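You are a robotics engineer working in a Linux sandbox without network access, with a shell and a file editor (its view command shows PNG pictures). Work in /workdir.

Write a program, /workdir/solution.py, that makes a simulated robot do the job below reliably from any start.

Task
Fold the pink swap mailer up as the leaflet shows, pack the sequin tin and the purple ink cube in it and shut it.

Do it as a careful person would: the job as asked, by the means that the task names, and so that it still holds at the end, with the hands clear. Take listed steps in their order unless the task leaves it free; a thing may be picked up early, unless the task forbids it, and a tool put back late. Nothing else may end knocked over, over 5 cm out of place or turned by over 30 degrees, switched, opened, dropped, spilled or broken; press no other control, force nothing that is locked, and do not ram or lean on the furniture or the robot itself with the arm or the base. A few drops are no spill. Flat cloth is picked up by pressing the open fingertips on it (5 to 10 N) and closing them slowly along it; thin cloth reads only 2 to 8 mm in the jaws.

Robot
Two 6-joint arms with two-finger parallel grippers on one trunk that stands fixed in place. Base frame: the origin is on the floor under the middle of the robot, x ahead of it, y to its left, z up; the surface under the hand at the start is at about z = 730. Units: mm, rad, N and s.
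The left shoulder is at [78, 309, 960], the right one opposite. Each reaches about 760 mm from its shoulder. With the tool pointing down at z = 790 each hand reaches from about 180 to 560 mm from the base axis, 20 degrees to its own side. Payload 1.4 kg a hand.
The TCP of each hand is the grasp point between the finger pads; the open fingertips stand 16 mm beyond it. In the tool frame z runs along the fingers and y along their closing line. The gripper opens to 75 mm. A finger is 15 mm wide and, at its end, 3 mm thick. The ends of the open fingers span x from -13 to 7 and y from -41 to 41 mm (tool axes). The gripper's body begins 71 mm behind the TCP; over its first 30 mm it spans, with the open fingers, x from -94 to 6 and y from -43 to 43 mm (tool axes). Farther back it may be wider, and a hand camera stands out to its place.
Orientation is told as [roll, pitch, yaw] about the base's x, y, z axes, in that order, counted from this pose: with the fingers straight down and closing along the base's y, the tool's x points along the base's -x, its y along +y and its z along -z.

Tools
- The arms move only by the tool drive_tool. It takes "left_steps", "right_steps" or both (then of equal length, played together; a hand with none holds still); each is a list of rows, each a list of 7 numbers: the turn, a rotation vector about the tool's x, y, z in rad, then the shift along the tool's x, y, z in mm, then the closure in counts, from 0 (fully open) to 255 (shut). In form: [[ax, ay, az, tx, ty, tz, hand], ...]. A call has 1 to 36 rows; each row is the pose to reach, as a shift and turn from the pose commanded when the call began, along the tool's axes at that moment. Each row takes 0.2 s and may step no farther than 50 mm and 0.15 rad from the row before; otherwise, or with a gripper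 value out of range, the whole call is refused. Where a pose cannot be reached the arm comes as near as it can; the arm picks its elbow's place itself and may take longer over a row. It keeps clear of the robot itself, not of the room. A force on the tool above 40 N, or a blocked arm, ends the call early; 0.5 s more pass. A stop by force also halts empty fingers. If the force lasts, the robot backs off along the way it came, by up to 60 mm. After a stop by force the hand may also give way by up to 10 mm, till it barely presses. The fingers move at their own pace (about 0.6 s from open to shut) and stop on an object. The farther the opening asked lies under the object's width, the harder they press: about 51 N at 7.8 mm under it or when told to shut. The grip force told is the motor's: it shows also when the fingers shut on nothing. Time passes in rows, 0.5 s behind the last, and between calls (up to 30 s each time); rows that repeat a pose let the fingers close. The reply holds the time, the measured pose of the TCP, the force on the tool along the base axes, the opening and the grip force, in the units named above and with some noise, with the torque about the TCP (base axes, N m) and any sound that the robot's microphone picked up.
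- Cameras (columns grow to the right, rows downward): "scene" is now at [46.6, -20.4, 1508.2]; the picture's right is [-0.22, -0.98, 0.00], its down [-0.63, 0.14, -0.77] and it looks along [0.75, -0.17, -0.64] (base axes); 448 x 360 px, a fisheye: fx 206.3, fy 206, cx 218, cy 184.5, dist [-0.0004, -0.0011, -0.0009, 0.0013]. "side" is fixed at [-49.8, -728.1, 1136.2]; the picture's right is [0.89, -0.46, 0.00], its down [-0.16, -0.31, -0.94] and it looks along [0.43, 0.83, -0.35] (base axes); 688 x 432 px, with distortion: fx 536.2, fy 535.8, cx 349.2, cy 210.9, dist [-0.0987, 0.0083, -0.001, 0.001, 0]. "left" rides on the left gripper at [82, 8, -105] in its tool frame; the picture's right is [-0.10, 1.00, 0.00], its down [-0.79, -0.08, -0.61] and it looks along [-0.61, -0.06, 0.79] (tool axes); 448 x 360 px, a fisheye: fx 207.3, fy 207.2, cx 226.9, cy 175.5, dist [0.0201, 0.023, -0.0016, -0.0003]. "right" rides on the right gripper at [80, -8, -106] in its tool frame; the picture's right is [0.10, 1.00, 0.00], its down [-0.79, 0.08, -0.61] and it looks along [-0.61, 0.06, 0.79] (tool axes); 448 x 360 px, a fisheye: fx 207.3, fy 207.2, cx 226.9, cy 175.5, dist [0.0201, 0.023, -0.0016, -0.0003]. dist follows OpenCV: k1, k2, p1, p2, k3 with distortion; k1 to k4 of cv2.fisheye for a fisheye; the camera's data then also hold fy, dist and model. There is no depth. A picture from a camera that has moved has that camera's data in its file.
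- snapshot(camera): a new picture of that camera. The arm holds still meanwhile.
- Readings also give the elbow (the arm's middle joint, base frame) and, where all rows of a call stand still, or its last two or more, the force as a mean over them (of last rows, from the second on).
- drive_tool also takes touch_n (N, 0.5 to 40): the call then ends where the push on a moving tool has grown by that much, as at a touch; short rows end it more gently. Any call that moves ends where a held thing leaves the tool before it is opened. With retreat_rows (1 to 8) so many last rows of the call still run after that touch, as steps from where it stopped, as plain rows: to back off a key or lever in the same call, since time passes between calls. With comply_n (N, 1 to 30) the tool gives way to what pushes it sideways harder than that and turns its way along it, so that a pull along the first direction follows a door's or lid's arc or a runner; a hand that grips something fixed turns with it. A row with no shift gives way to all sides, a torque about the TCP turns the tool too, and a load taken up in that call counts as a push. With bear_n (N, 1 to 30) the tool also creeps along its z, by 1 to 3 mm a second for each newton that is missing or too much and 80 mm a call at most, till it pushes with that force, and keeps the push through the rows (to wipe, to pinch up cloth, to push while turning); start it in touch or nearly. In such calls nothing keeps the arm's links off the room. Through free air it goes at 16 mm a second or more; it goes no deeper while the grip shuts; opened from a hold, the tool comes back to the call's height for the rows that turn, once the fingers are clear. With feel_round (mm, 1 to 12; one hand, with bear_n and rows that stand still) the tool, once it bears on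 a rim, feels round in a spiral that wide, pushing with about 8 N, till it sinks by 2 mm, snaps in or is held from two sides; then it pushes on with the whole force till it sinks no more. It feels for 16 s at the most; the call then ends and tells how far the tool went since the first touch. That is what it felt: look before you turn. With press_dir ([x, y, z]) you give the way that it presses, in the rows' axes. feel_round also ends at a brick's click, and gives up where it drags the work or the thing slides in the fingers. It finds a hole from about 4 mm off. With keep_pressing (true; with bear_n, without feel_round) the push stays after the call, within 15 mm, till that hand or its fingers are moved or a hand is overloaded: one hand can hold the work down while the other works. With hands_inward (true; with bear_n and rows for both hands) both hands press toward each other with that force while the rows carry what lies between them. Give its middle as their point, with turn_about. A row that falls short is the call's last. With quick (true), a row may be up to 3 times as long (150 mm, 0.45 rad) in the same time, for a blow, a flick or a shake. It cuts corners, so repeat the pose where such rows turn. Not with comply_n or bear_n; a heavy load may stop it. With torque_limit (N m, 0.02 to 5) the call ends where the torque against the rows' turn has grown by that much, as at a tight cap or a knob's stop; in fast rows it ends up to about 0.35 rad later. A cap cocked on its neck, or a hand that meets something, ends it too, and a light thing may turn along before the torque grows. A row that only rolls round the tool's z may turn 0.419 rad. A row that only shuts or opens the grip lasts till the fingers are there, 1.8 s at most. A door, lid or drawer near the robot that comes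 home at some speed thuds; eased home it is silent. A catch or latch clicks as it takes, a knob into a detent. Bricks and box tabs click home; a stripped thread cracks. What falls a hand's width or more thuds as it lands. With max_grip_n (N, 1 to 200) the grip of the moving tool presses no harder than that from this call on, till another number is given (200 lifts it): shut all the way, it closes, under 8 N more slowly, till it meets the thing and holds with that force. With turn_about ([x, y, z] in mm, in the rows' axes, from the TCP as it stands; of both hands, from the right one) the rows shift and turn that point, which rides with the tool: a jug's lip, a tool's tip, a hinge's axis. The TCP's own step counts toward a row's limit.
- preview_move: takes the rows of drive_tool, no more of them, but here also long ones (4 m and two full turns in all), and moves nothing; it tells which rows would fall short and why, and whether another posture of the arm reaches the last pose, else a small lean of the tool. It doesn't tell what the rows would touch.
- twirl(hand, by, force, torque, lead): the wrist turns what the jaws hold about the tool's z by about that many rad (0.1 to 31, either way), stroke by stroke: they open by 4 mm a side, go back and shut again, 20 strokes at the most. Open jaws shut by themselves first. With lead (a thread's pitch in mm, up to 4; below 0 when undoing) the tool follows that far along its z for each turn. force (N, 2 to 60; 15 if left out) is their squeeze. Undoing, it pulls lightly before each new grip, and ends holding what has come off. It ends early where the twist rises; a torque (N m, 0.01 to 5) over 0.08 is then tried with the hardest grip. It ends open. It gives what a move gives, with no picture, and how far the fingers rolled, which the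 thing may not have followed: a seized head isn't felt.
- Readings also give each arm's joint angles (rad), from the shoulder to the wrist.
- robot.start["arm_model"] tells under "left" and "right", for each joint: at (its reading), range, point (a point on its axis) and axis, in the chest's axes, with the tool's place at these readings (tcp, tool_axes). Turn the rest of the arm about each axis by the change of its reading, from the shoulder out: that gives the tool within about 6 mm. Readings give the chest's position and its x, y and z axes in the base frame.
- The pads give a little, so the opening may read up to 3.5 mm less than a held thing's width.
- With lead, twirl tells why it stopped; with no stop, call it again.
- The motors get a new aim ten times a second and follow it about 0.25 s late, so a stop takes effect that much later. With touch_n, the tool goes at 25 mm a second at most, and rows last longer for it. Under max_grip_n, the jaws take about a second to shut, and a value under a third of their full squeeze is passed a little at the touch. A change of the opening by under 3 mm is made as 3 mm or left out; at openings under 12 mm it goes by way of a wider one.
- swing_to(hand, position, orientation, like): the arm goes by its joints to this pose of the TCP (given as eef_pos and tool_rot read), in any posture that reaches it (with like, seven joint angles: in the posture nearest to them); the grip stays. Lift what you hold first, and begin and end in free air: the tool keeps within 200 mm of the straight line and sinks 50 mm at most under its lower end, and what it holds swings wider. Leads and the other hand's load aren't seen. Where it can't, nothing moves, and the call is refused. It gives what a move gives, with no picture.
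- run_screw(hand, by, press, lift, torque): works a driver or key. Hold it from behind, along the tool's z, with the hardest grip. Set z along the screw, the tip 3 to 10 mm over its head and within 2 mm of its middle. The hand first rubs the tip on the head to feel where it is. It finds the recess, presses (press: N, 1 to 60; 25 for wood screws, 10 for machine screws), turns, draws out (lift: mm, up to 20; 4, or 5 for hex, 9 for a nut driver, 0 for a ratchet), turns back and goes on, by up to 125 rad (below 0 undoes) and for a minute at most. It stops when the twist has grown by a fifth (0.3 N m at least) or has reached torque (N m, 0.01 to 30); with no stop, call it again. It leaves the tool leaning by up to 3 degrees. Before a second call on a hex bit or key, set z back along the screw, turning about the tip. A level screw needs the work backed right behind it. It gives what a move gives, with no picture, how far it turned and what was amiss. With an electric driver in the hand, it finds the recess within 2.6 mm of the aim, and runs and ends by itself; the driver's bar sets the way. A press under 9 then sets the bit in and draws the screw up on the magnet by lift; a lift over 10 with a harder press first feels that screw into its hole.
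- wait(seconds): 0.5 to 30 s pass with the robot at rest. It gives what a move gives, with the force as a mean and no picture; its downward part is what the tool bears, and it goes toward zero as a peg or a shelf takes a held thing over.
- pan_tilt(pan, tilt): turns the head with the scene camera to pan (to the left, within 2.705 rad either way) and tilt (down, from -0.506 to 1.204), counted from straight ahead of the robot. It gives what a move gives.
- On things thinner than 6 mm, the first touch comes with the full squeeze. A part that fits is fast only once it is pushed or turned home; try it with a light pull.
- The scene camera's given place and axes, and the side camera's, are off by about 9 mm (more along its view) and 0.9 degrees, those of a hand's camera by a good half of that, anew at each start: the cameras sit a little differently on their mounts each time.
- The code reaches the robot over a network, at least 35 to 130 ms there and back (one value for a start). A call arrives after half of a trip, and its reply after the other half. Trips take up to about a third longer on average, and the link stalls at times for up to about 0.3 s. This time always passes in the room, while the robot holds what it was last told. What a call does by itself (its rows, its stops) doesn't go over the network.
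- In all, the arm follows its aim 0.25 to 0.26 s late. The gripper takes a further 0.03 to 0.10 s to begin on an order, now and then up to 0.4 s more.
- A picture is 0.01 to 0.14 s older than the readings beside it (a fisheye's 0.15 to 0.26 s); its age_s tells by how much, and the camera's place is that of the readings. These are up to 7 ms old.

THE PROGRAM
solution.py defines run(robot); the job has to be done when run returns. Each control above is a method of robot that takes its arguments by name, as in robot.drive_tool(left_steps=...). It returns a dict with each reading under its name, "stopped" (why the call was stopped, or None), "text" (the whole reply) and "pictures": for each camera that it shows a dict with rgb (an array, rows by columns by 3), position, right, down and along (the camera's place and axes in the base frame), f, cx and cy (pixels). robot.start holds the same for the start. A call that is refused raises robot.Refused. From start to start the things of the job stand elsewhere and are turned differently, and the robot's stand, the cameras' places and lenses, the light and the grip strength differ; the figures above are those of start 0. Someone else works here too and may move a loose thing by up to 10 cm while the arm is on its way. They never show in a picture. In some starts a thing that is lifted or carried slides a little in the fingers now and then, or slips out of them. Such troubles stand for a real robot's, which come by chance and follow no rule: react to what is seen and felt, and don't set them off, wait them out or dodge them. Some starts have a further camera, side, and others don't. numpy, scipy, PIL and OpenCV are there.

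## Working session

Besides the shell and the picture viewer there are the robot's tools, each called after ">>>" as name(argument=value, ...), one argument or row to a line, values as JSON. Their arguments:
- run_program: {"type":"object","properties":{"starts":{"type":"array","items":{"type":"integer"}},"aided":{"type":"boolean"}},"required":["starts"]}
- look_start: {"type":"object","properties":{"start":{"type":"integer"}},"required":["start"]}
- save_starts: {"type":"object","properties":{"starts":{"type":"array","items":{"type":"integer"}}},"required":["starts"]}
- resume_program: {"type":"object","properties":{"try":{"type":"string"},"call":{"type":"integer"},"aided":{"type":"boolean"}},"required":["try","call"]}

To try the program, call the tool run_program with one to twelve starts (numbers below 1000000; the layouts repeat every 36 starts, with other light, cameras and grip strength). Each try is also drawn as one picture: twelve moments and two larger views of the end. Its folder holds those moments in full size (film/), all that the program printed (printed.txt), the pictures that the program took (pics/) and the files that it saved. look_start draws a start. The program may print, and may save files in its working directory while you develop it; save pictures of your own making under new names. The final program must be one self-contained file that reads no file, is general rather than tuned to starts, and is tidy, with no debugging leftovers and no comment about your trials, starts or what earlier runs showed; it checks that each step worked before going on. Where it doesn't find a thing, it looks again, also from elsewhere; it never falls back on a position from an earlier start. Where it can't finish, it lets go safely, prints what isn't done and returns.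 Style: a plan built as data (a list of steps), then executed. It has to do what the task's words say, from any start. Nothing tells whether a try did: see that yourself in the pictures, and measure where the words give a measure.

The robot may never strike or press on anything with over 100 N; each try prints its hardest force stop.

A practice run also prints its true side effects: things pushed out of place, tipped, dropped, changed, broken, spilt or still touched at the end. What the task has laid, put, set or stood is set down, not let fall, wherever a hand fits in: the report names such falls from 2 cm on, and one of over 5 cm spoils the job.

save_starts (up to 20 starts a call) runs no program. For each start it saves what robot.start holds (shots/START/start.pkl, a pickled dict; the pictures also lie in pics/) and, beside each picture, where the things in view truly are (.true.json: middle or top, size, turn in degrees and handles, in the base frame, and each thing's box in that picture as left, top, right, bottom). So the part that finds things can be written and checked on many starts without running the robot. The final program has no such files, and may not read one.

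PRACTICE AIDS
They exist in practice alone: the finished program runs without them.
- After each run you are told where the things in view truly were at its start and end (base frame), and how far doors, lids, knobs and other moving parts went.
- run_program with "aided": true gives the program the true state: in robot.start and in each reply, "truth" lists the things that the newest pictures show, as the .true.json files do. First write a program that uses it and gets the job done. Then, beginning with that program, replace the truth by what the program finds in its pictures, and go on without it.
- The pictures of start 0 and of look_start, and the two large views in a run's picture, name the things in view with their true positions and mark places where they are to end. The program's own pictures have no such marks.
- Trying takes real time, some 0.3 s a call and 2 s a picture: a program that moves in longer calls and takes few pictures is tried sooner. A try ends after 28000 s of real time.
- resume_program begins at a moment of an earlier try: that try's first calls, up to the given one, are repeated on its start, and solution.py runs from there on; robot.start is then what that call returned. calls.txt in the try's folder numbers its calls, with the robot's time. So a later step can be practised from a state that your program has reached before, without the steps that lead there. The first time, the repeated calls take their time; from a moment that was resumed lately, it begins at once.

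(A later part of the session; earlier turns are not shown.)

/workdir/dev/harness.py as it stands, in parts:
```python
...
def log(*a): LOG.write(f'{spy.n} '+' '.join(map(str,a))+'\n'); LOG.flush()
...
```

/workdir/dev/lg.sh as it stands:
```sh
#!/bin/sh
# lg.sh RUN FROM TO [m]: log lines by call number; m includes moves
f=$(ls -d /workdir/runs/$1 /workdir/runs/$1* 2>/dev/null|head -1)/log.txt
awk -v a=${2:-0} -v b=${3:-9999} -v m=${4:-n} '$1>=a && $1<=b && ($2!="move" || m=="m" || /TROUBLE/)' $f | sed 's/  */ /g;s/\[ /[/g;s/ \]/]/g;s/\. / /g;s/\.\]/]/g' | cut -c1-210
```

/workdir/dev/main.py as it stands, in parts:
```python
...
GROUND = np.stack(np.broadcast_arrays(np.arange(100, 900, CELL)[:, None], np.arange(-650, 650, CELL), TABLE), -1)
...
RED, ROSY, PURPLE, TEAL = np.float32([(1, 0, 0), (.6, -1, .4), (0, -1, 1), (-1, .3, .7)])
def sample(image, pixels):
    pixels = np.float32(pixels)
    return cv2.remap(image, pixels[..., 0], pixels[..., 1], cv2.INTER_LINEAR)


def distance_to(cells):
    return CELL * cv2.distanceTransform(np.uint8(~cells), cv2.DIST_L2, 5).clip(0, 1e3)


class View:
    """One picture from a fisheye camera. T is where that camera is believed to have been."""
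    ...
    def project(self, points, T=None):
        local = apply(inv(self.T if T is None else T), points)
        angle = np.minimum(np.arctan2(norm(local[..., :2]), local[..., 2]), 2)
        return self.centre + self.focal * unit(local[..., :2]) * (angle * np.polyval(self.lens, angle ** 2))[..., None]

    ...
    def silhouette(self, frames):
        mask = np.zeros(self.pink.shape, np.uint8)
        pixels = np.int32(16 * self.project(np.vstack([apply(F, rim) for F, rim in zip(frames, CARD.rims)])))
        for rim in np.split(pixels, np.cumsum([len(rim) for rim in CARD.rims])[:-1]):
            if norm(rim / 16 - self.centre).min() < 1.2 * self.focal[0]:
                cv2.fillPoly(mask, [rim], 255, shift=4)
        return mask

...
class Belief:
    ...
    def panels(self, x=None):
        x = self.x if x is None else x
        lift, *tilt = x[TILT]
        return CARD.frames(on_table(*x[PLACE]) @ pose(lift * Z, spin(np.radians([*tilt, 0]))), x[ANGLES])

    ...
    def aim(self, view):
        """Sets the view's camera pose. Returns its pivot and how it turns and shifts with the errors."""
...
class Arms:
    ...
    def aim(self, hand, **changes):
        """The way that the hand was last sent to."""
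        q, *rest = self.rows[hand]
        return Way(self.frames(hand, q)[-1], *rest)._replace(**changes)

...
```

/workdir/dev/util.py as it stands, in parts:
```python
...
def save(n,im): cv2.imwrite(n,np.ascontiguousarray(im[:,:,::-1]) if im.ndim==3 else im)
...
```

```bash
cd /workdir; cat src/70_job.py src/80_setup.py src/82_things.py
```

```text
# ---------------------------------------------------------------- looking and getting about

CAMERAS = ("left", "right", "scene")


def other(hand):
    return HANDS[hand == "left"]


def rest(hand):
    return over_table((300, -400 * SIDE[hand], 190), leaning(0, 5), gap=75)


class Job:
    """What the steps share: the arms, the estimate, and a map of the table."""

    def __init__(self, robot):
        self.robot, self.belief = robot, Belief()
        self.arms = Arms(robot, self.belief)
        self.found, self.attempt = False, 0
        self.inland = np.zeros(GROUND.shape[:2])  # distance to where the free table ends
        self.headroom = np.full(GROUND.shape[:2], 1e3)  # distance to what stands at its back
        self.bench = self.station = None  # the mailer's place (x, y, yaw) while it is flat, and afterwards
        self.things = {}  # where they were last seen
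        self.load = None  # the hand and the thing that it carries
        self.holders = set()  # the hands that grip the mailer

    def stance(self, side="right"):
        return Stance(self.belief.box, SIDE[side])

    def view(self, camera):
        if not self.arms.still:
            self.arms.wait(.8)
        data = self.robot.snapshot(camera=camera)["pictures"][camera]
        view = View(camera, data, self.arms.joints(camera) if camera in HANDS else None)
        if camera in HANDS and camera not in self.belief.mount:
            self.belief.mount[camera] = inv(self.arms.reading(camera)) @ view.told
        self.belief.aim(view)
        for hand in HANDS:
            view.hide_arm(self.arms.frames(hand), self.arms.opening(hand), hand == camera)
        return view

    def look(self, cameras=CAMERAS, shift=6, sweep=0, **unsure):
        """Takes pictures and finds the mailer in them, first near its believed place and then anywhere.

        It may have moved by about shift, its free creases by up to sweep, and the named creases within their ranges.
        """
        belief = self.belief
        for crease, (low, high) in unsure.items():
            belief.expect((high - low) / 5, **{crease: (low + high) / 2})
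        belief.allow(shift, bool(self.holders))
        views = [self.view(camera) for camera in cameras]
        before = belief.x.copy(), belief.P.copy()
        share, P = belief.update(views, {**belief.loosen(sweep), **unsure}) if self.found else (0, None)
        if share < .75:
            views += [] if "scene" in cameras else [self.view("scene")]
            fits = [(belief.likeness(views), share, belief.x, P)] * self.found
            belief.x = before[0].copy()
            for _ in range(1 + self.found):
                belief.x[ANGLES.stop:] = before[0][ANGLES.stop:]
                belief.search(next(view for view in views if view.name == "scene"), 70 if self.found else 180)
                share, P = belief.update(views, belief.loosen(60))
                fits.append((belief.likeness(views), share, belief.x.copy(), P))
            _, share, belief.x, P = max(fits, key=lambda fit: fit[0])
        if share < .6:
            belief.x, belief.P = before
            raise Trouble("the mailer is not seen well enough")
        belief.P, self.found = P, True
        for view in views:
            belief.aim(view)
        return views

    def survey(self, cameras):
        """Maps the free part of the table: what has the tint of the table round the blank."""
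        green, covered = np.zeros((2, *GROUND.shape[:2]), bool)
        for view in self.look(cameras):
            pixels = view.project(GROUND)
            known, tint = sample(view.known, pixels) > .9, cv2.blur(sample(view.logs @ ROSY, pixels), (3, 3))
            off_card = distance_to(sample(view.silhouette(self.belief.panels()), pixels) > 0)
            around = known & (abs(off_card - 50) < 30) & (tint < .02)
            if around.sum() > 50:
                green[known], covered[known] = tint[known] < np.median(tint[around]) + .04, off_card[known] < 20
        _, parts, sizes, _ = cv2.connectedComponentsWithStats(np.uint8(green))
        if len(sizes) < 2:
            raise Trouble("the table is not seen")
        hull = cv2.convexHull(cv2.findNonZero(np.uint8(parts == 1 + sizes[1:, cv2.CC_STAT_AREA].argmax())))
        free = distance_to(distance_to(green | covered) > 35) > 35
        free &= cv2.fillPoly(np.zeros(free.shape, np.uint8), [hull], 1) > 0
        self.inland = distance_to(~free)
        self.headroom = distance_to(~free & (GROUND[..., 0] > 540) & (abs(GROUND[..., 1]) < 280))

    def clearance(self, hand, q, gap, panels):
        """How far the hand and arm stay from everything known."""
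        frames = self.arms.frames(hand, q)
        balls = arm_balls(frames)
        points = np.vstack([balls[BEHIND_PALM], apply(frames[-1], np.vstack(gripper_parts(round(gap))))])
        radii = np.pad(RADII[BEHIND_PALM], (0, len(points) - len(RADII[BEHIND_PALM])))
        height = points[:, 2] - TABLE
        apart = [height + 8, self.headroom[cell(points)] + .2 * height]
        apart += [np.maximum(norm(points[:, :2] - place[:2]) - 26, height - 14) for place in self.things.values()]
        if self.found:
            apart += list(CARD.distances(panels, points))
        read = arm_balls(arm_frames(hand, q))
        beside = arm_balls(self.arms.command(other(hand), self.arms.rows[other(hand)]))
        return min((apart - radii).min(), gap_to_pedestal(read), gap_between(read, beside, False),
                   gap_between(balls, arm_balls(self.arms.frames(other(hand)))))

    def travel(self, hand, way):
        """Takes a free hand to the way, round whatever is between."""
        arms, panels = self.arms, self.belief.panels()
        if arms.aim(hand).force.any():
            self.let_go(hand, 20)
        here = arms.aim(hand)
        gap = here.gap if way.gap is None else way.gap

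        def stops(way):
            away = unit((way.T[:3, 3] - panels[0, :3, 3]) * (1, 1, 0))
            detours = [0 * Z, -55 * way.T[:3, 2], 50 * Z, 120 * Z, 80 * away + 25 * Z, 120 * away + 110 * Z,
                       -130 * SIDE[hand] * Y + 40 * Z, -110 * way.T[:3, 2]]
            solved = [arms.solve(hand, w.T) for w in [shifted(way, by) for by in detours] + [rest(hand)]]
            return [tuple(q) if room > 0 else None for q, room in solved]

        @lru_cache(None)
        def room(a, b, gap):
            count = 2 + int(abs(np.subtract(a, b)) @ SWAY / 30)
            return min(self.clearance(hand, q, gap, panels) for q in np.linspace(a, b, count))

        starts, ends = [tuple(arms.rows[hand].q)] + stops(here)[1:], stops(way)
        if ends[0] is None:
            raise Trouble(f"the {hand} hand cannot reach there")
        routes = sorted(([(starts[0], a, here.gap), (a, b, max(gap, here.gap)), (b, ends[0], gap)]
                         for a in starts for b in ends if a and b),
                        key=lambda legs: sum(norm(np.subtract(a, b) * SWAY) for a, b, _ in legs))
        tight = {q: room(q, q, opening) - 1.5 for q, opening in ((starts[0], here.gap), (ends[0], gap))}
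        for wanted, legs in itertools.product((20, 10, 3), routes):
            q = legs[1][0] if gap > here.gap else legs[1][1]
            swept = legs + [(q, q, opening) for opening in np.arange(*sorted((gap, here.gap)), 9)[1:]]
            if all(room(a, b, gap) >= min(wanted, tight.get(a, wanted), tight.get(b, wanted)) for a, b, gap in swept):
                return arms.swing(hand, legs)
        raise Trouble(f"there is no free way for the {hand} hand")

    def press(self, hand, way, force):
        """Holds the card down with the shut fingertips."""
        self.travel(hand, shifted(way, 20 * Z)._replace(gap=0))
        self.arms.move({hand: [way, way._replace(force=-force * Z)]}, speed=60)

    def clamp(self, hand):
        """Shuts the jaws on the card that is between them."""
        self.holders.add(hand)
        if self.arms.grip(hand, 0) < .5:
            raise Trouble(f"the {hand} hand has missed the card")

    def let_go(self, hand, by=45):
        """Takes the force off, opens the jaws if they hold the card, and draws the hand back."""
        arms = self.arms
        ways = [arms.aim(hand, force=np.zeros(3))]
        if hand in self.holders:
            arms.move({hand: ways})
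            arms.grip(hand, arms.opening(hand) + 22)
            self.holders.remove(hand)
            ways = [arms.aim(hand)]
        exits = [drawn_back(ways[0], by), shifted(ways[0], by * Z), shifted(ways[0], by * (Z + X - SIDE[hand] * Y) / 2)]
        arms.move({hand: ways + [way for way in exits if arms.reaches(hand, [way], 0)][:1]})

    def release(self):
        for hand in sorted(self.holders):
            self.let_go(hand, 70)
        self.retire()

    def free_hands(self):
        """Sets down or lets go whatever the hands hold, and takes them clear."""
        if self.load:
            (hand, thing), self.load = self.load, None
            way = self.arms.aim(hand)
            if self.arms.grip(hand, 0, 15) > 10:
                self.arms.move({hand: [shifted(way, (TABLE + 21 - way.T[2, 3]) * Z)]}, speed=45)
            self.arms.grip(hand, thing.width + 8)
            del self.things[thing]
        for hand in sorted(HANDS, key=lambda hand: hand in self.holders):
            self.let_go(hand, 60)
        self.retire()

    def retire(self, hands=HANDS):
        for hand in sorted(hands, key=lambda hand: SIDE[hand] * self.arms.reading(hand)[1, 3]):
            if norm(self.arms.aim(hand).T[:3, 3] - rest(hand).T[:3, 3]) > 20:
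                self.travel(hand, rest(hand))


# ---------------------------------------------------------------- steps: getting ready

def find_mailer(job):
    job.robot.pan_tilt(pan=(0, -.35, .35)[job.attempt], tilt=1.12)
    job.retire()
    job.survey(["scene"])


def viewpoints(job, hand, boldness, random):
    """Poses of many kinds from which the hand's camera sees the flat blank."""
    middle, panels = apply(job.belief.box, MIDDLE), job.belief.panels()
    for _ in range(400):
        place = (middle[:2] + (400, -60 * SIDE[hand])) / 2 + random.uniform(-1, 1, 2) * (100, 190)
        toward, lean, roll = random.uniform((-40, 0, -130), (70, 65, 50)) * boldness
        way = over_table((*place, random.uniform(70, 150)),
                         leaning(outward(hand, place) + SIDE[hand] * toward, lean, SIDE[hand] * roll), gap=75)
        q, room = job.arms.solve(hand, way.T)
        sight = unit(apply(inv(way.T @ job.belief.mount[hand]), middle))
        if room > .15 and sight[2] > .8 and sight[1] < .05 and job.clearance(hand, q, 75, panels) > 50:
            yield way, q


def calibrate(job, hand, boldness):
    """Shows the blank to the hand's camera from the postures that the estimate is least sure of."""
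    belief, random, mounts = job.belief, np.random.default_rng(len(boldness)), []

    def unsureness(choice):
        J = error_jacobian(job.arms.frames(hand, choice[1]), choice[1])[3:]
        return np.trace(J @ belief.P[ERRORS[hand], ERRORS[hand]] @ J.T)

    if hand not in belief.mount:
        job.view(hand)
    for bold in boldness:
        choices = list(itertools.islice(viewpoints(job, hand, bold, random), 12))
        if not choices:
            continue
        job.travel(hand, max(choices, key=unsureness)[0])
        view = job.look([hand], shift=.1)[0]
        mounts.append(camera_mount(view, inv(job.arms.reading(hand)) @ view.told, job.arms.opening(hand))[:3, 3])
        change = np.median(mounts, 0) - belief.mount[hand][:3, 3]
        belief.mount[hand][:3, 3] += change
        belief.error(hand)[6, 3:6] -= change
    job.retire([hand])


def choose_bench(job):
    """Picks the place for the folding: on the table, and with room for the blank to turn."""
    def room(x):
        middle = cell((x, 30))
        return min(job.headroom[middle] - SWEEP, job.inland[middle] - 70, 25) - abs(x - 400) / 20

    job.retire()
    job.survey(CAMERAS)
    job.bench = np.array([max(range(378, 425, 2), key=room), -8, 3])
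    job.station = np.array([max(job.bench[0], 408) + 12, 0, -90])


def drag(job, shift, degrees):
    """Slides the blank under both hands' fingertips, turning it about its middle."""
    box, arms, paths = job.belief.box, job.arms, {}
    middle = apply(box, MIDDLE)
    motions = [pose(middle + t * shift, turn(Z, t * degrees)) @ pose(-middle) for t in np.linspace(0, 1, 7)]
    spots = GROUND[distance_to(CARD.label_at(apply(inv(box), GROUND)) < 0) > 12][::3]

    def strokes(hand):
        best = middle - 110 * SIDE[hand] * turn(Z, -degrees / 2) @ Y
        for spot, lean in itertools.product(spots[np.argsort(norm(spots - best))[:150]], (20, 35)):
            track = np.array([apply(motion, spot) for motion in motions]) + (2.5 - TABLE) * Z
            ways = [over_table(point, leaning(outward(hand, point), lean), force=2.5 * ahead - 5 * Z, gap=0)
                    for point, ahead in zip(track, unit(np.gradient(track, axis=0)))]
            if job.inland[cell(track)].min() > 20 and arms.reaches(hand, ways[::3], .2):
                yield ([ways[0]._replace(force=-push * Z) for push in (0, 5)] + ways
                       + [ways[-1]._replace(force=-push * Z) for push in (5, 0)])

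    for hand in HANDS:
        paths[hand] = first(strokes(hand), f"the {hand} hand finds no spot to drag the blank by")
        paths[hand].append(shifted(paths[hand][-1], 60 * Z - 30 * SIDE[hand] * Y)._replace(gap=75))
        paths[hand].insert(-1, shifted(paths[hand][-2], 20 * Z))
    for hand in HANDS:
        job.travel(hand, shifted(paths[hand][0], 22 * Z))
    arms.move(paths, speed=70)


def lay_out(job):
    """Brings the blank to the bench, with its lid to the robot's left. It is turned only where it has room."""
    job.look(["scene"])
    for _ in range(12):
        shift = apply(on_table(*job.bench), MIDDLE) - apply(job.belief.box, MIDDLE)
        degrees = wrap(job.bench[2] - job.belief.x[2])
        if norm(shift) < 10 and abs(degrees) < 3.5:
            return
        degrees = np.clip(degrees, -45, 45) * (norm(shift) < 35)
        shift /= max(1, norm(shift) / 130)
        drag(job, 1.2 * shift, 1.3 * degrees)
        yaw = job.belief.x[2] + degrees
        job.belief.x[PLACE] = *(apply(job.belief.box, MIDDLE) + shift - turn(Z, yaw) @ MIDDLE)[:2], wrap(yaw)
        job.look(HANDS, shift=12)
    raise Trouble("the blank does not come to its place")


# ---------------------------------------------------------------- steps: the tin and the cube

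Grasp = namedtuple("Grasp", "hand toward lean")
PACKING_LEAN = 40  # keeps the gripper's body off the open lid


def holding(place, grasp, height=12.5, gap=None):
    return over_table((*place[:2], height), leaning(grasp.toward, grasp.lean), np.array([0, 0, 9]), gap=gap)


def grasps(job, thing, place, leans=(PACKING_LEAN, 25, 10), spare=.1):
    """The grasps with which the thing can be taken there, the easiest first."""
    panels = job.belief.panels()
    directions = wrap(place[2] + np.arange(0, 360, 90 if thing.square else 15))
    for lean, hand in itertools.product(leans, sorted(HANDS, key=lambda hand: SIDE[hand] * place[1])):
        for toward in directions[np.argsort(abs(wrap(directions - outward(hand, place))))]:
            grasp = Grasp(hand, toward, lean)
            if job.arms.reaches(hand, [holding(place, grasp, height) for height in (12, 60)], spare):
                body = apply(holding(place, grasp).T, np.vstack(gripper_parts(75)))
                raised = body[body[:, 2] > TABLE + 10]
                if job.headroom[cell(body)].min() > 5 and CARD.distances(panels, raised).min() > 4:
                    yield grasp


def whereabouts(job, thing):
    """Where the thing may be: where it was last seen, then by new pictures from more and more places."""
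    def likely(cameras, count):
        seen = [each for camera in cameras for each in thing.sightings(job.view(camera), job.headroom > 0)]
        seen.sort(key=lambda each: -each[0] - .15 * (job.inland[cell(each[1])] > 0))
        return [place for score, place in seen[:count] if score > .22]

    if thing in job.things:
        yield job.things[thing]
    job.retire()
    yield from likely(CAMERAS, 4)
    for x, hand in itertools.product((470, 330), HANDS):
        job.travel(hand, over_table((x, -220 * SIDE[hand], 170), leaning(0, 0), gap=75))
        yield from likely([hand], 1)
        job.retire()


def find(job, thing):
    """Goes to the thing till the hand's own camera shows it under the fingers."""
    for place in whereabouts(job, thing):
        for _ in range(4):
            grasp = next(grasps(job, thing, place), None)
            if grasp is None:
                break
            steep, plain = (holding(place, grasp._replace(lean=lean), 60, 75) for lean in (14, grasp.lean))
            job.retire([other(grasp.hand)])
            job.travel(grasp.hand, steep if job.arms.reaches(grasp.hand, [steep], .3) else plain)
            score, seen = next(thing.sightings(job.view(grasp.hand), norm(GROUND[..., :2] - place[:2]) < 130))
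            if score < .44:
                break
            job.things[thing] = seen
            if norm(seen[:2] - place[:2]) < 15:
                return seen
            place = seen
    raise Trouble(f"the {thing.name} is not found within reach")


def take(job, thing, grasp):
    way = holding(job.things[thing], grasp, gap=75)
    job.retire([other(grasp.hand)])
    job.travel(grasp.hand, shifted(way, 30 * Z))
    job.arms.move({grasp.hand: [way]}, speed=60, hold=2)
    if not thing.height < job.arms.grip(grasp.hand, 0, 15) < 1.2 * thing.width:
        job.arms.grip(grasp.hand, 75)
        raise Trouble(f"the {thing.name} is not in the jaws")
    job.load = grasp.hand, thing


def set_down(job, ways):
    """Carries the load through the ways and stands it at the last."""
    hand, thing = job.load
    job.arms.move({hand: ways[:-1]})
    job.arms.move({hand: [ways[-1], ways[-1]._replace(force=-2 * Z), ways[-1]]}, speed=45, hold=1)
    job.arms.grip(hand, job.arms.opening(hand) + 9)
    job.load, job.things[thing] = None, np.r_[apply(ways[-1].T, ways[-1].tip)[:2], heading(ways[-1].T[:3, 2])]


def passage(job, thing, hand, start, end):
    """Ways close over the table from start to end, straight or bowed, that keep the load off the other things."""
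    panels, others = job.belief.panels(), [place for each, place in job.things.items() if each is not thing]
    for bow in (0, 50, -50, 100):
        ways = [shifted(start._replace(T=blend(start.T, end.T, t)), 4 * t * (1 - t) * bow * X)
                for t in np.linspace(0, 1, 9)]
        track = np.array([apply(way.T, way.tip) for way in ways[1:]])
        if (job.arms.reaches(hand, ways) and CARD.distances(panels, track + 15 * Z).min() > 36
                and all(norm(track[:, :2] - place[:2]).min() > 60 for place in others)):
            return ways
    return None


def move_to_clear(job, thing, clear):
    """Stands the thing at the nearest place that is clear by that map, and from which it can be packed."""
    place = job.things[thing]
    merit = np.minimum.reduce([clear, job.inland - 50, job.headroom - 70]).clip(max=15)
    merit -= norm(GROUND[..., :2] - place[:2]) / 15
    choices = list(itertools.islice(grasps(job, thing, place), 2))

    def moves():
        for spot, grasp in itertools.product(GROUND.reshape(-1, 3)[np.argsort(-merit, axis=None)[:4000:7]], choices):
            there = next(grasps(job, thing, (*spot[:2], outward(grasp.hand, spot)), [grasp.lean], .2), None)
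            if there is None or there.hand != grasp.hand:
                continue
            if any(grasps(job, thing, (*spot[:2], there.toward), [PACKING_LEAN], .2)):
                ways = passage(job, thing, grasp.hand, holding(place, grasp, 27), holding(spot, there, 27))
                if ways:
                    yield grasp, ways + [holding(spot, there)]

    grasp, ways = first(moves(), f"there is no free place for the {thing.name}")
    take(job, thing, grasp)
    set_down(job, ways)
    job.let_go(grasp.hand)


def put_aside(job, thing):
    """Stands the thing clear of where the blank and the hands will pass, if it is not there already."""
    track = np.linspace(apply(job.belief.box, MIDDLE), apply(on_table(*job.bench), MIDDLE), 12)
    clear = np.minimum(norm(GROUND[:, :, None] - track).min(2) - SWEEP - 40,
                       280 * (norm((GROUND[..., :2] - (job.bench[0] + 15, 10)) / (250, 305)) - 1))
    if clear[cell(find(job, thing))] < 0:
        move_to_clear(job, thing, clear)
    job.retire()
```

```bash
cd /workdir; cat src/84_walls.py; sh dev/lg.sh 085_start532 0 199
```

```text
# ---------------------------------------------------------------- steps: the front and back walls
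# The blank lies with its lid to the left. The left hand lifts it, the right hand holds it down.

def springiness(angle, length):
    """The torque, in N mm, with which a crease of that length resists at that angle."""
    return (20 + .75 * angle) * length / 157


def hold_down(job, y):
    job.press("right", job.stance()((0, y, 3), leaning(70, 38)), 20)


def pry_tuck(job):
    """Lifts the tuck's end with the side of a fingertip, so that it comes to rest a little off the table."""
    def pad(angle, reach=141, pinch=0, lift=0):
        force = lift * cs(angle + 90) - pinch * cs(angle)
        return job.stance()((0, *(reach * cs(angle) + (99.4, 0))), sideways(-2), TIP + 18.5 * Y, (0, *force), gap=37.5)

    job.travel("left", pad(8, 149))
    job.look(["left"], shift=2)
    job.arms.move({"left": [pad(0, 147), pad(0, 147, 0, -3), pad(0, 141, 4, -3)]}, speed=40)
    job.arms.move({"left": [pad(angle, 141, 4, .45) for angle in (0, 3, 10, 20, 30, 40, 48)]}, speed=100)
    job.arms.move({"left": [pad(48), pad(45, 165), pad(24, 175)]})
    job.look(HANDS, lid=(0, 30))


def by_tuck(at, front, back, lid, tuck, pull=0, gap=None):
    """The way that holds the tuck while the creases are at these angles and the front wall lies flat."""
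    *slopes, slope = np.cumsum([front, back, lid, tuck])
    point = cs(np.r_[slopes, slope]) @ (102, 48, 99.5, 10) + (-51, .75)
    return at((0, *point), sideways(slope - 90), force=(0, *pull * cs(slope + 8)), gap=gap)


def take_tuck(job):
    """Takes the tuck in the left hand: in the air if it stands high, else with one finger sliding in under it."""
    def height():
        return job.belief.point("tuck", (0, 240, 0))[2] - TABLE

    if "left" in job.holders:
        return
    job.look()
    if height() < 14:
        hold_down(job, 62)
        for _ in range(6):
            pry_tuck(job)
            if height() > 8:
                break
    if height() > 35:
        back, lid = job.belief["back"], job.belief["lid"]
        held = by_tuck(job.stance(), 0, back, lid, max(job.belief["tuck"], 35 - back - lid), gap=50)
        ways = [drawn_back(held, 65), held]
    else:
        ways = [job.stance()((0, y, z), sideways(-55), TIP + 25 * Y, (0, -push / 3, -push), 50)
                for y, z, push in ((268, 15, 0), (256, 3, 1.5), (232, 3, 1.5), (220, 3, 0))]
    job.travel("left", ways[0])
    job.arms.move({"left": ways[1:]}, speed=50)
    if norm(job.arms.lag("left")) > 12:
        raise Trouble("the finger has not got under the tuck")
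    job.belief.expect(lid=max(job.belief["lid"], 10), tuck=15)
    job.clamp("left")


def crease_front(job):
    """Tilts the whole blank up by its tuck while the front wall is held down."""
    take_tuck(job)
    at = job.stance()
    hold_down(job, -70)
    job.arms.move({"left": [by_tuck(at, *shape) for shape in
                            ((5, 12, 12, 10), (30, 8, 5, 0, 2), (45, 8, 5, 0, 3), (58, 8, 3, 0, 4))]})
    job.arms.wait(8)
    job.arms.move({"left": [by_tuck(at, 45, 10, 8, 0), by_tuck(at, 33, 15, 8, 0)]})
    job.let_go("right", 60)
    job.arms.move({"left": [by_tuck(at, 12, 15, 12, 8), by_tuck(at, 0, 5, 15, 15)]})
    job.belief.expect(back=3, lid=20, tuck=12)
    job.look(["right", "scene"], front=(0, 45))


def crease_back(job):
    """Lifts the lid and the back wall by the tuck while the base is held down."""
    take_tuck(job)
    at = job.stance()
    hold_down(job, 10)
    job.arms.move({"left": [by_tuck(at, 0, *shape) for shape in
                            ((30, 12, 0, 2), (55, 12, 0, 3), (72, 12, -5, 4), (88, 12, -12, 4))]})
    job.arms.move({"left": [by_tuck(at, 0, 70, 10, -5), by_tuck(at, 0, 42, 12, 0)]})
    job.let_go("left", 60)
    job.let_go("right")
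    job.belief.expect(lid=16, tuck=0)
    job.look(back=(10, 60))


def raise_back(job):
    """Bends the back wall far past upright and keeps it there, so that it springs back to upright."""
    at = job.stance()

    def behind(angle, reach=38, push=None):
        push = springiness(angle, 157) / reach if push is None else push
        point = reach * cs(angle) - 3 * cs(angle + 90) + (51, 1)
        return at((58, *point), sideways(-np.interp(angle, (60, 130), (58, 35))), force=(0, *push * cs(angle + 90)))

    start = job.belief["back"]
    job.press("right", at((64, -40, 3), sideways(52)), 12)
    job.travel("left", at((58, 215, 22), sideways(-58), gap=0))
    job.arms.move({"left": [behind(start - 9, 55, 0)] + [behind(angle) for angle in np.linspace(start + 10, 140, 7)]})
    job.arms.move({"left": [behind(152, push=6), behind(160 + 4 * job.attempt, push=13 + 2 * job.attempt)]})
    job.arms.wait(20)
    job.arms.move({"left": [behind(145), behind(120, push=1), behind(85, push=0), behind(65, 70, 0)]}, speed=30)
    job.let_go("left")
    job.let_go("right")
    job.belief.expect(lid=2)
    job.look(back=(65, 120), left_back_ear=(-50, 5), right_back_ear=(-50, 5))


def pinch(at, x, point, slope, slant, gap=None, force=(0, 0)):
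    """The way that grips a panel which rises at that slope in the y-z plane, from its free edge and slanting inward."""
    along, inward = cs(slant)
    axes = jaws(np.r_[0, cs(slope + 90)], -np.r_[inward, along * cs(slope)])
    return at((x, *point), axes, force=(0, *force), gap=gap)


def turn_mailer(job):
    """Takes the mailer by its front wall and turns that toward the robot."""
    def wall(angle, frame=job.belief.box):
        return Stance(frame)((68, *(24 * cs(180 - angle) + (-51, 1))), sideways(90 - angle))

    goal = job.station + (-10, 0, 20)
    scoop = [job.stance()((68, y, z), sideways(55), TIP - 25 * Y, gap=50) for y, z in ((-125, 15), (-110, 3), (-60, 3))]
    job.retire(["left"])
    job.travel("right", scoop[0])
    job.arms.move({"right": scoop[1:] + [wall(35)._replace(gap=16)]}, speed=50)
    job.clamp("right")
    turning = [wall(72 + 18 * t, blend(job.belief.box, on_table(*goal), t))
               for t in np.sin(np.linspace(0, np.pi / 2, 24)) ** 2]
    job.arms.move({"right": [wall(55)] + turning}, speed=60)
    job.arms.wait(4)
    job.arms.move({"right": [wall(angle, on_table(*goal)) for angle in (70, 52)]})
    job.let_go("right", 55)
    job.belief.x[PLACE] = goal
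    job.look(shift=12, front=(25, 70), back=(75, 105))


0 STEP 0 find the mailer
5 look survey:921 s [1.0] [447 35 100] d [7.9 -3.1 -0.1] 
5 STEP 1 calibrate the left arm
9 look calibrate:1071 l [1.0] [447 35 100] d [7.9 -2.7 0] 
12 look calibrate:1071 l [1.0] [447 37 100] d [8.4 -1.1 -0.2] 
15 look calibrate:1071 l [1.0] [447 37 100] d [7.8 -1.3 -0] 
18 look calibrate:1071 l [1.0] [447 37 100] d [7.8 -1.3 -0] 
21 look calibrate:1071 l [0.97] [447 38 100] d [7.5 -0.2 -0] 
22 STEP 2 calibrate the right arm
27 look calibrate:1071 r [0.99] [444 36 100] d [5.3 -1.9 -0.2] 
30 look calibrate:1071 r [0.99] [441 35 99] d [2.2 -3.5 -0.6] 
33 look calibrate:1071 r [0.98] [439 34 99] d [0.2 -4.4 -0.7] 
36 look calibrate:1071 r [1.0] [439 34 99] d [-0.1 -4.1 -0.6] 
39 look calibrate:1071 r [1.0] [439 33 99] d [-0.1 -4.5 -0.6] 
40 STEP 3 choose a place to work
44 look survey:921 lrs [1.0] [437 33 99] d [-2.2 -4.7 -0.6] 
44 STEP 4 stand the ink cube aside
45 see likely:1161 ink cube l 0.77[499 326 72] 0.48[422 574 0] true ([502.0, 332.0, 739.0], 0)
46 see likely:1161 ink cube r 0.54[496 306 12] 0.33[247 -549 42] true ([502.0, 332.0, 739.0], 0)
47 see likely:1161 ink cube s 0.72[499 323 72] 0.17[354 548 0] true ([502.0, 332.0, 739.0], 0)
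50 see find:1185 ink cube l 0.82[502 324 72] 0.23[436 213 12] true ([502.0, 332.0, 739.0], 0)
51 STEP 5 stand the sequin tin aside
53 see likely:1161 sequin tin l 0.30[484 561 12] 0.29[419 561 12] true ([486.0, -278.0, 739.0], 0)
54 see likely:1161 sequin tin r 0.25[193 -561 0] 0.24[211 -47 96] true ([486.0, -278.0, 739.0], 0)
55 see likely:1161 sequin tin s 0.40[483 -281 156] 0.25[496 318 0] true ([486.0, -278.0, 739.0], 0)
58 see find:1185 sequin tin l 0.31[356 636 96] 0.30[417 592 0] true ([486.0, -278.0, 739.0], 0)
62 see find:1185 sequin tin r 0.70[481 -279 156] 0.19[452 -154 12] true ([486.0, -278.0, 739.0], 0)
70 STEP 6 lay the blank out
72 look lay_out:1119 s [1.0] [437 33 99] d [-1.9 -4.7 -0.6] 
72 PRINT lay the blank out: the right hand finds no spot to drag the blank by
80 look carry_out:1768 lrs [1.0] [437 33 99] d [-2.2 -4.9 -0.7] 
81 look lay_out:1119 s [1.0] [437 33 99] d [-1.7 -4.8 -0.6] 
81 PRINT lay the blank out: the right hand finds no spot to drag the blank by
89 look carry_out:1768 lrs [1.0] [437 33 99] d [-1.8 -5 -0.7] 
90 look lay_out:1119 s [1.0] [437 33 99] d [-1.7 -4.8 -0.7] 
90 PRINT lay the blank out: the right hand finds no spot to drag the blank by
90 END sim 140 real 160 cpu 25 pics 34
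```

```bash
cd /workdir; ls runs/085_start532 runs/085_start532/ov; cat dev/viz.py; cat src/40_view.py; sed -n 1,99p src/10_base.py | grep -n "GROUND\|ROSY\|def cell\|def distance_to\|def sample" 
```

```text
runs/085_start532:
calls.txt
ck_22.pkl
ck_40.pkl
ck_44.pkl
ck_5.pkl
ck_51.pkl
ck_70.pkl
film.png
log.txt
ov
printed.txt
solution.py

runs/085_start532/ov:
0005.jpg
0005.pkl
0009.jpg
0009.pkl
0012.jpg
0012.pkl
0015.jpg
0015.pkl
0018.jpg
0018.pkl
0021.jpg
0021.pkl
0027.jpg
0027.pkl
0030.jpg
0030.pkl
0033.jpg
0033.pkl
0036.jpg
0036.pkl
0039.jpg
0039.pkl
0044.jpg
0044.pkl
0072.jpg
0072.pkl
0080.jpg
0080.pkl
0081.jpg
0081.pkl
0089.jpg
0089.pkl
0090.jpg
0090.pkl
item45l.pkl
item46r.pkl
item47s.pkl
item50l.pkl
item53l.pkl
item54r.pkl
item55s.pkl
item58l.pkl
item62r.pkl
import os; os.environ['OPENBLAS_NUM_THREADS']='1'
from main import *
from util import save,grid,loadpic,truth
np.set_printoptions(precision=1,suppress=True,linewidth=200)
def overlay(b,v,lab='',k=1):
    b.aim(v); F=b.panels(); e=v.edges(F,b.x[ANGLES],v.silhouette(F)); im=np.uint8(255*(v.rgb/255.)**.75)
    im[...,2]=np.where(v.known>0,im[...,2],np.maximum(im[...,2],110))
    A=np.array([[-k,0,447*k],[0,-k,359*k]],float)
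    if v.name=='scene': c=v.project(F[0,:3,3]+[0,0,30]); A=np.array([[2.6,0,224-2.6*c[0]],[0,2.6,180-2.6*c[1]]])*k
    im=cv2.warpAffine(im,A,(int(448*k),int(360*k)),flags=cv2.INTER_CUBIC)
    if len(e.pixel):
      off,pl=v.seek(e,3)
      for p,o,s in zip(e.pixel@A[:,:2].T+A[:,2],off,pl): cv2.circle(im,tuple(np.int32(p*16).tolist()),14,(0,255,0) if s>.25 and abs(o)<1.5 else (0,0,255),-1,cv2.LINE_AA,4)
    cv2.putText(im,lab,(4,16),0,.5,(255,255,0),2); return im
# ---------------------------------------------------------------- pictures

Edges = namedtuple("Edges", "panel point pixel normal outer")
# Tints, as weights for the logarithms of red, green and blue.
RED, ROSY, PURPLE, TEAL = np.float32([(1, 0, 0), (.6, -1, .4), (0, -1, 1), (-1, .3, .7)])


def sample(image, pixels):
    pixels = np.float32(pixels)
    return cv2.remap(image, pixels[..., 0], pixels[..., 1], cv2.INTER_LINEAR)


def distance_to(cells):
    return CELL * cv2.distanceTransform(np.uint8(~cells), cv2.DIST_L2, 5).clip(0, 1e3)


class View:
    """One picture from a fisheye camera. T is where that camera is believed to have been."""

    def __init__(self, name, data, q=None):
        self.name, self.q, self.rgb = name, q, data["rgb"]
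        self.focal, self.centre = np.array([data["f"], data["fy"]]), np.array([data["cx"], data["cy"]])
        self.lens = np.r_[np.asarray(data["dist"])[::-1], 1]
        axes = Rotation.from_matrix(np.column_stack([data["right"], data["down"], data["along"]])).as_matrix()
        self.T = self.told = pose(data["position"], axes)
        self.smooth = cv2.GaussianBlur(np.float32(self.rgb), (0, 0), .7)
        red, green, blue = cv2.split(self.smooth)
        self.layers = cv2.merge([red, .6 * red + .4 * blue - green])
        self.logs = np.log(self.smooth + 12)
        self.pink = np.clip((np.minimum(self.logs @ ROSY, self.logs @ PURPLE + .25) - .05) / .1, -1, 1)
        self.pink *= np.minimum(self.smooth.max(2) / 30, 1)
        rows, columns = np.indices(red.shape)
        in_lens = np.hypot(columns - self.centre[0], rows - self.centre[1]) < 1.1 * self.focal[0]
        glare = cv2.morphologyEx(np.uint8((red > 248) & (green > 232)), cv2.MORPH_OPEN, np.ones((5, 5)))
        self.known = np.float32(in_lens & (glare == 0))

    def project(self, points, T=None):
        local = apply(inv(self.T if T is None else T), points)
        angle = np.minimum(np.arctan2(norm(local[..., :2]), local[..., 2]), 2)
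        return self.centre + self.focal * unit(local[..., :2]) * (angle * np.polyval(self.lens, angle ** 2))[..., None]

    def hide_arm(self, frames, gap, own):
        """Marks the pixels that an arm covers as telling nothing."""
        for part in gripper_parts(round(gap)):
            points = apply(frames[-1], part)
            if apply(inv(self.T), points)[:, 2].min() > 0:
                hull = cv2.convexHull(np.int32(self.project(points)))
                cv2.fillPoly(self.known, [hull], 0)
                cv2.polylines(self.known, [hull], True, 0, 3 if own else 5)
        if not own:
            balls = arm_balls(frames)[BEHIND_PALM]
            for ball, pixel, radius in zip(apply(inv(self.T), balls), self.project(balls), RADII[BEHIND_PALM]):
                size = self.focal[0] * (radius + 8) / norm(ball)
                if ball[2] > 0:
                    cv2.circle(self.known, (int(pixel[0]), int(pixel[1])), int(size), 0, -1)

    def silhouette(self, frames):
        mask = np.zeros(self.pink.shape, np.uint8)
        pixels = np.int32(16 * self.project(np.vstack([apply(F, rim) for F, rim in zip(frames, CARD.rims)])))
        for rim in np.split(pixels, np.cumsum([len(rim) for rim in CARD.rims])[:-1]):
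            if norm(rim / 16 - self.centre).min() < 1.2 * self.focal[0]:
                cv2.fillPoly(mask, [rim], 255, shift=4)
        return mask

    def edges(self, frames, angles, mask):
        """The points on the card's rims and bent creases that this picture should show."""
        F, eye = frames[CARD.owner], self.T[:3, 3]
        point = np.einsum("nab,nb->na", F[:, :3, :3], CARD.marks) + F[:, :3, 3]
        point += .5 * F[:, :3, 2] * np.sign(((eye - point) * F[:, :3, 2]).sum(1))[:, None]
        pixel = self.project(point)
        along = self.project(point + np.einsum("nab,nb->na", F[:, :3, :3], CARD.along)) - pixel
        normal = unit(along)[:, ::-1] * (1, -1)
        flanks = pixel[:, None] + np.array([-2.5, 2.5])[:, None] * normal[:, None]
        card = sample(mask, flanks) > 127
        keep = (card.any(1) & (sample(self.known, flanks).min(1) > .9) & ~CARD.hides(frames, point, eye)
                & ~(CARD.on_crease & (abs(angles[CARD.owner - 1]) < 30)))
        normal[~card[:, 0]] *= -1
        return Edges(CARD.owner[keep], point[keep], pixel[keep], normal[keep], ~card.all(1)[keep])

    def seek(self, edges, reach):
        """For each edge point: how far off the edge shows within its reach (pixels), and how plainly (0 to 1)."""
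        reach = np.broadcast_to(reach, len(edges.pixel))[:, None]
        steps = np.arange(-np.ceil(reach.max()) - 2, np.ceil(reach.max()) + 2.1, .5)
        spots = edges.pixel[:, None] + steps[:, None] * edges.normal[:, None]
        values, pink, known = sample(self.layers, spots), sample(self.pink, spots), sample(self.known, spots)
        drop = values[:, 1:-5] - values[:, 5:-1]
        inner = abs(drop[..., 0]) / (values[:, 3:-3, 0].mean(1, keepdims=True) + 20) / .2
        outer = drop[..., 1] / (values[:, :-6, 0] + 20) / .1 * (pink[:, :-6] > -.3) * (pink[:, 6:] < .8)
        strength = np.where(edges.outer[:, None], outer, inner) * (known[:, :-6] * known[:, 6:] > .9)
        before, here, after = strength[:, :-2], strength[:, 1:-1], strength[:, 2:]
        offset = steps[4:-4] + np.clip(.25 * (after - before) / (2 * here - before - after + 1e-6), -.25, .25)
        plain = np.minimum(here, 1) * (here >= before) * (here >= after) * (abs(offset) <= reach)
        best = np.arange(len(plain)), (plain * (1 - .5 * (offset / reach) ** 2)).argmax(1)
        return offset[best], plain[best]

    def likeness(self, frames, angles):
        """How well the mailer in that shape explains this picture."""
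        mask = self.silhouette(frames)
        pixels_per_mm = self.focal[0] / max(norm(frames[0, :3, 3] - self.T[:3, 3]), 170)
        score = float((self.pink * self.known)[mask > 0].sum()) / (40 * pixels_per_mm)
        edges = self.edges(frames, angles, mask)
        if len(edges.pixel):
            offset, plain = self.seek(edges, 3)
            score += pixels_per_mm * (plain * (1 - offset ** 2 / 14) - .35).sum()
        return score

    def slopes(self, points, normals):
        """How far each point's picture moves along its normal for a shift along x, y and z."""
        moved = self.project(points[:, None] + .1 * np.eye(3)) - self.project(points)[:, None]
        return 10 * (moved * normals[:, None]).sum(2)


def camera_mount(view, mount, gap):
    """Where a hand camera truly sits, from the outline of its own open fingers."""
    marks = []
    for sign in (1, -1):
        marks += [(6.5, sign * (gap / 2 + np.interp(z, (-52, -12, 16), (24.6, 7.7, 2.5))), z,
                   0, sign, .17 + .23 * (z < -12))
                  for z in np.r_[np.linspace(13, -9, 8), np.linspace(-18, -44, 8)]]
        marks += [(-4 - .95 * (16 - z), sign * gap / 2, z, 0, -sign, 0) for z in np.linspace(13, 2, 8)]
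        marks += [(6.5, sign * (gap / 2 + y), 16, 0, 0, 1) for y in (.8, 1, 1.2, 1.4)]
    points, outward = np.hsplit(np.array(marks), 2)
    along = np.where(outward[:, 2:] == 0, (.95, 0, 1), np.cross(X, outward))
    grey, shift = cv2.GaussianBlur(np.float32(view.rgb).mean(2), (0, 0), .5), np.zeros(3)
    for stage, reach in enumerate((9, 5, 10, 3, 3)):
        T = pose(shift) @ mount
        pixel = view.project(points, T)
        normal = unit(view.project(points + .1 * along, T) - pixel)[:, ::-1] * (1, -1)
        normal *= np.sign(((view.project(points + .1 * outward, T) - pixel) * normal).sum(1))[:, None]
        steps = np.arange(-reach - 2, reach + 2.01, .25)
        values = sample(grey, pixel[:, None] + steps[:, None] * normal[:, None])
        rise = (values[:, 12:-4] - values[:, 4:-12]) * (values[:, :-16] < 90)
        near = abs(np.arange(rise.shape[1]) - rise.argmax(1)[:, None]) < 8
        weight = np.maximum(rise - .6 * rise.max(1, keepdims=True), 0) * near + 1e-9
        found = pixel + (weight @ steps[8:-8] / weight.sum(1))[:, None] * normal
        use = (rise.max(1) > 15) & ((outward[:, 2] < 1) | (stage > 1))

        def misfit(shift):
            return np.r_[((view.project(points, pose(shift) @ mount) - found) * normal).sum(1)[use], shift / 8]

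        shift = least_squares(misfit, shift, loss="soft_l1", f_scale=.5).x
    return pose(shift) @ mount


24:GROUND = np.stack(np.broadcast_arrays(np.arange(100, 900, CELL)[:, None], np.arange(-650, 650, CELL), TABLE), -1)
74:def cell(points):
76:    index = np.round((np.asarray(points)[..., :2] - GROUND[0, 0, :2]) / CELL).astype(int)
77:    return tuple(np.clip(index, 0, np.subtract(GROUND.shape[:2], 1)).T)
```

View /workdir/runs/085_start532/ov/0044.jpg

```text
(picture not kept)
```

```bash
cd /workdir; cat > dev/svy.py <<'EOF'
import sys,pickle,glob; sys.path.insert(0,'/workdir/dev')
import harness
from viz import *
import main
def load(run,n=None):
    """survey views of a run"""
    L=[l.split() for l in open(f'/workdir/runs/{run}/log.txt') if ' look survey' in l]
    out=[]
    for l in L[:2]:
        n=int(l[0]); pre,V,a,k,h,m,tr=pickle.load(open(f'/workdir/runs/{run}/ov/{n:04d}.pkl','rb'))
        job=pickle.load(open(f'/workdir/runs/{run}/ck_{n}.pkl','rb'))[0]
        vs=[]
        for name,q,data,known in V:
            v=View(name,data,q); v.known=np.float32(np.unpackbits(known)[:v.known.size].reshape(v.known.shape)); job.belief.aim(v); vs.append(v)
        out.append((job,vs))
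    return out
def top(a): return np.ascontiguousarray(a[::-1,::-1])
if __name__=='__main__':
    job,vs=load(sys.argv[1])[1]
    ims=[]
    for v in vs:
        px=v.project(GROUND); t=cv2.blur(sample(v.logs@ROSY,px),(3,3)); kn=sample(v.known,px)>.9
        off=distance_to(sample(v.silhouette(job.belief.panels()),px)>0); ar=kn&(abs(off-50)<30)&(t<.02)
        print(v.name,np.median(t[ar]),np.percentile(t[ar],[5,95]).tolist())
        im=sample(v.rgb,px)*kn[...,None]
        c=cv2.applyColorMap(np.uint8(np.clip((t+.15)/.25*255,0,255)),cv2.COLORMAP_JET)[...,::-1]*kn[...,None]
        ims.append(np.vstack([top(im),top(c)]))
    m=np.vstack([top(np.uint8(np.clip(job.inland*2+60*(job.inland>0),0,255))),top(np.uint8(np.clip(job.headroom,0,255)))])
    save('/tmp/a.jpg',np.hstack(ims+[np.dstack([m]*3)]))
EOF
python3 dev/svy.py 085_start532; ls runs/083_start0/ov | head -5;  ls runs/079_start2/ov | head -3
```

```text
left -0.109087676 [-0.12031865864992142, 0.006331073120236392]
right -0.10981663 [-0.11529818400740624, -0.00187944403151051]
scene -0.1186942 [-0.12533527612686157, -0.013031650707125668]
0005.jpg
0005.pkl
0009.jpg
0009.pkl
0012.jpg
0005.jpg
0005.pkl
0009.jpg
```

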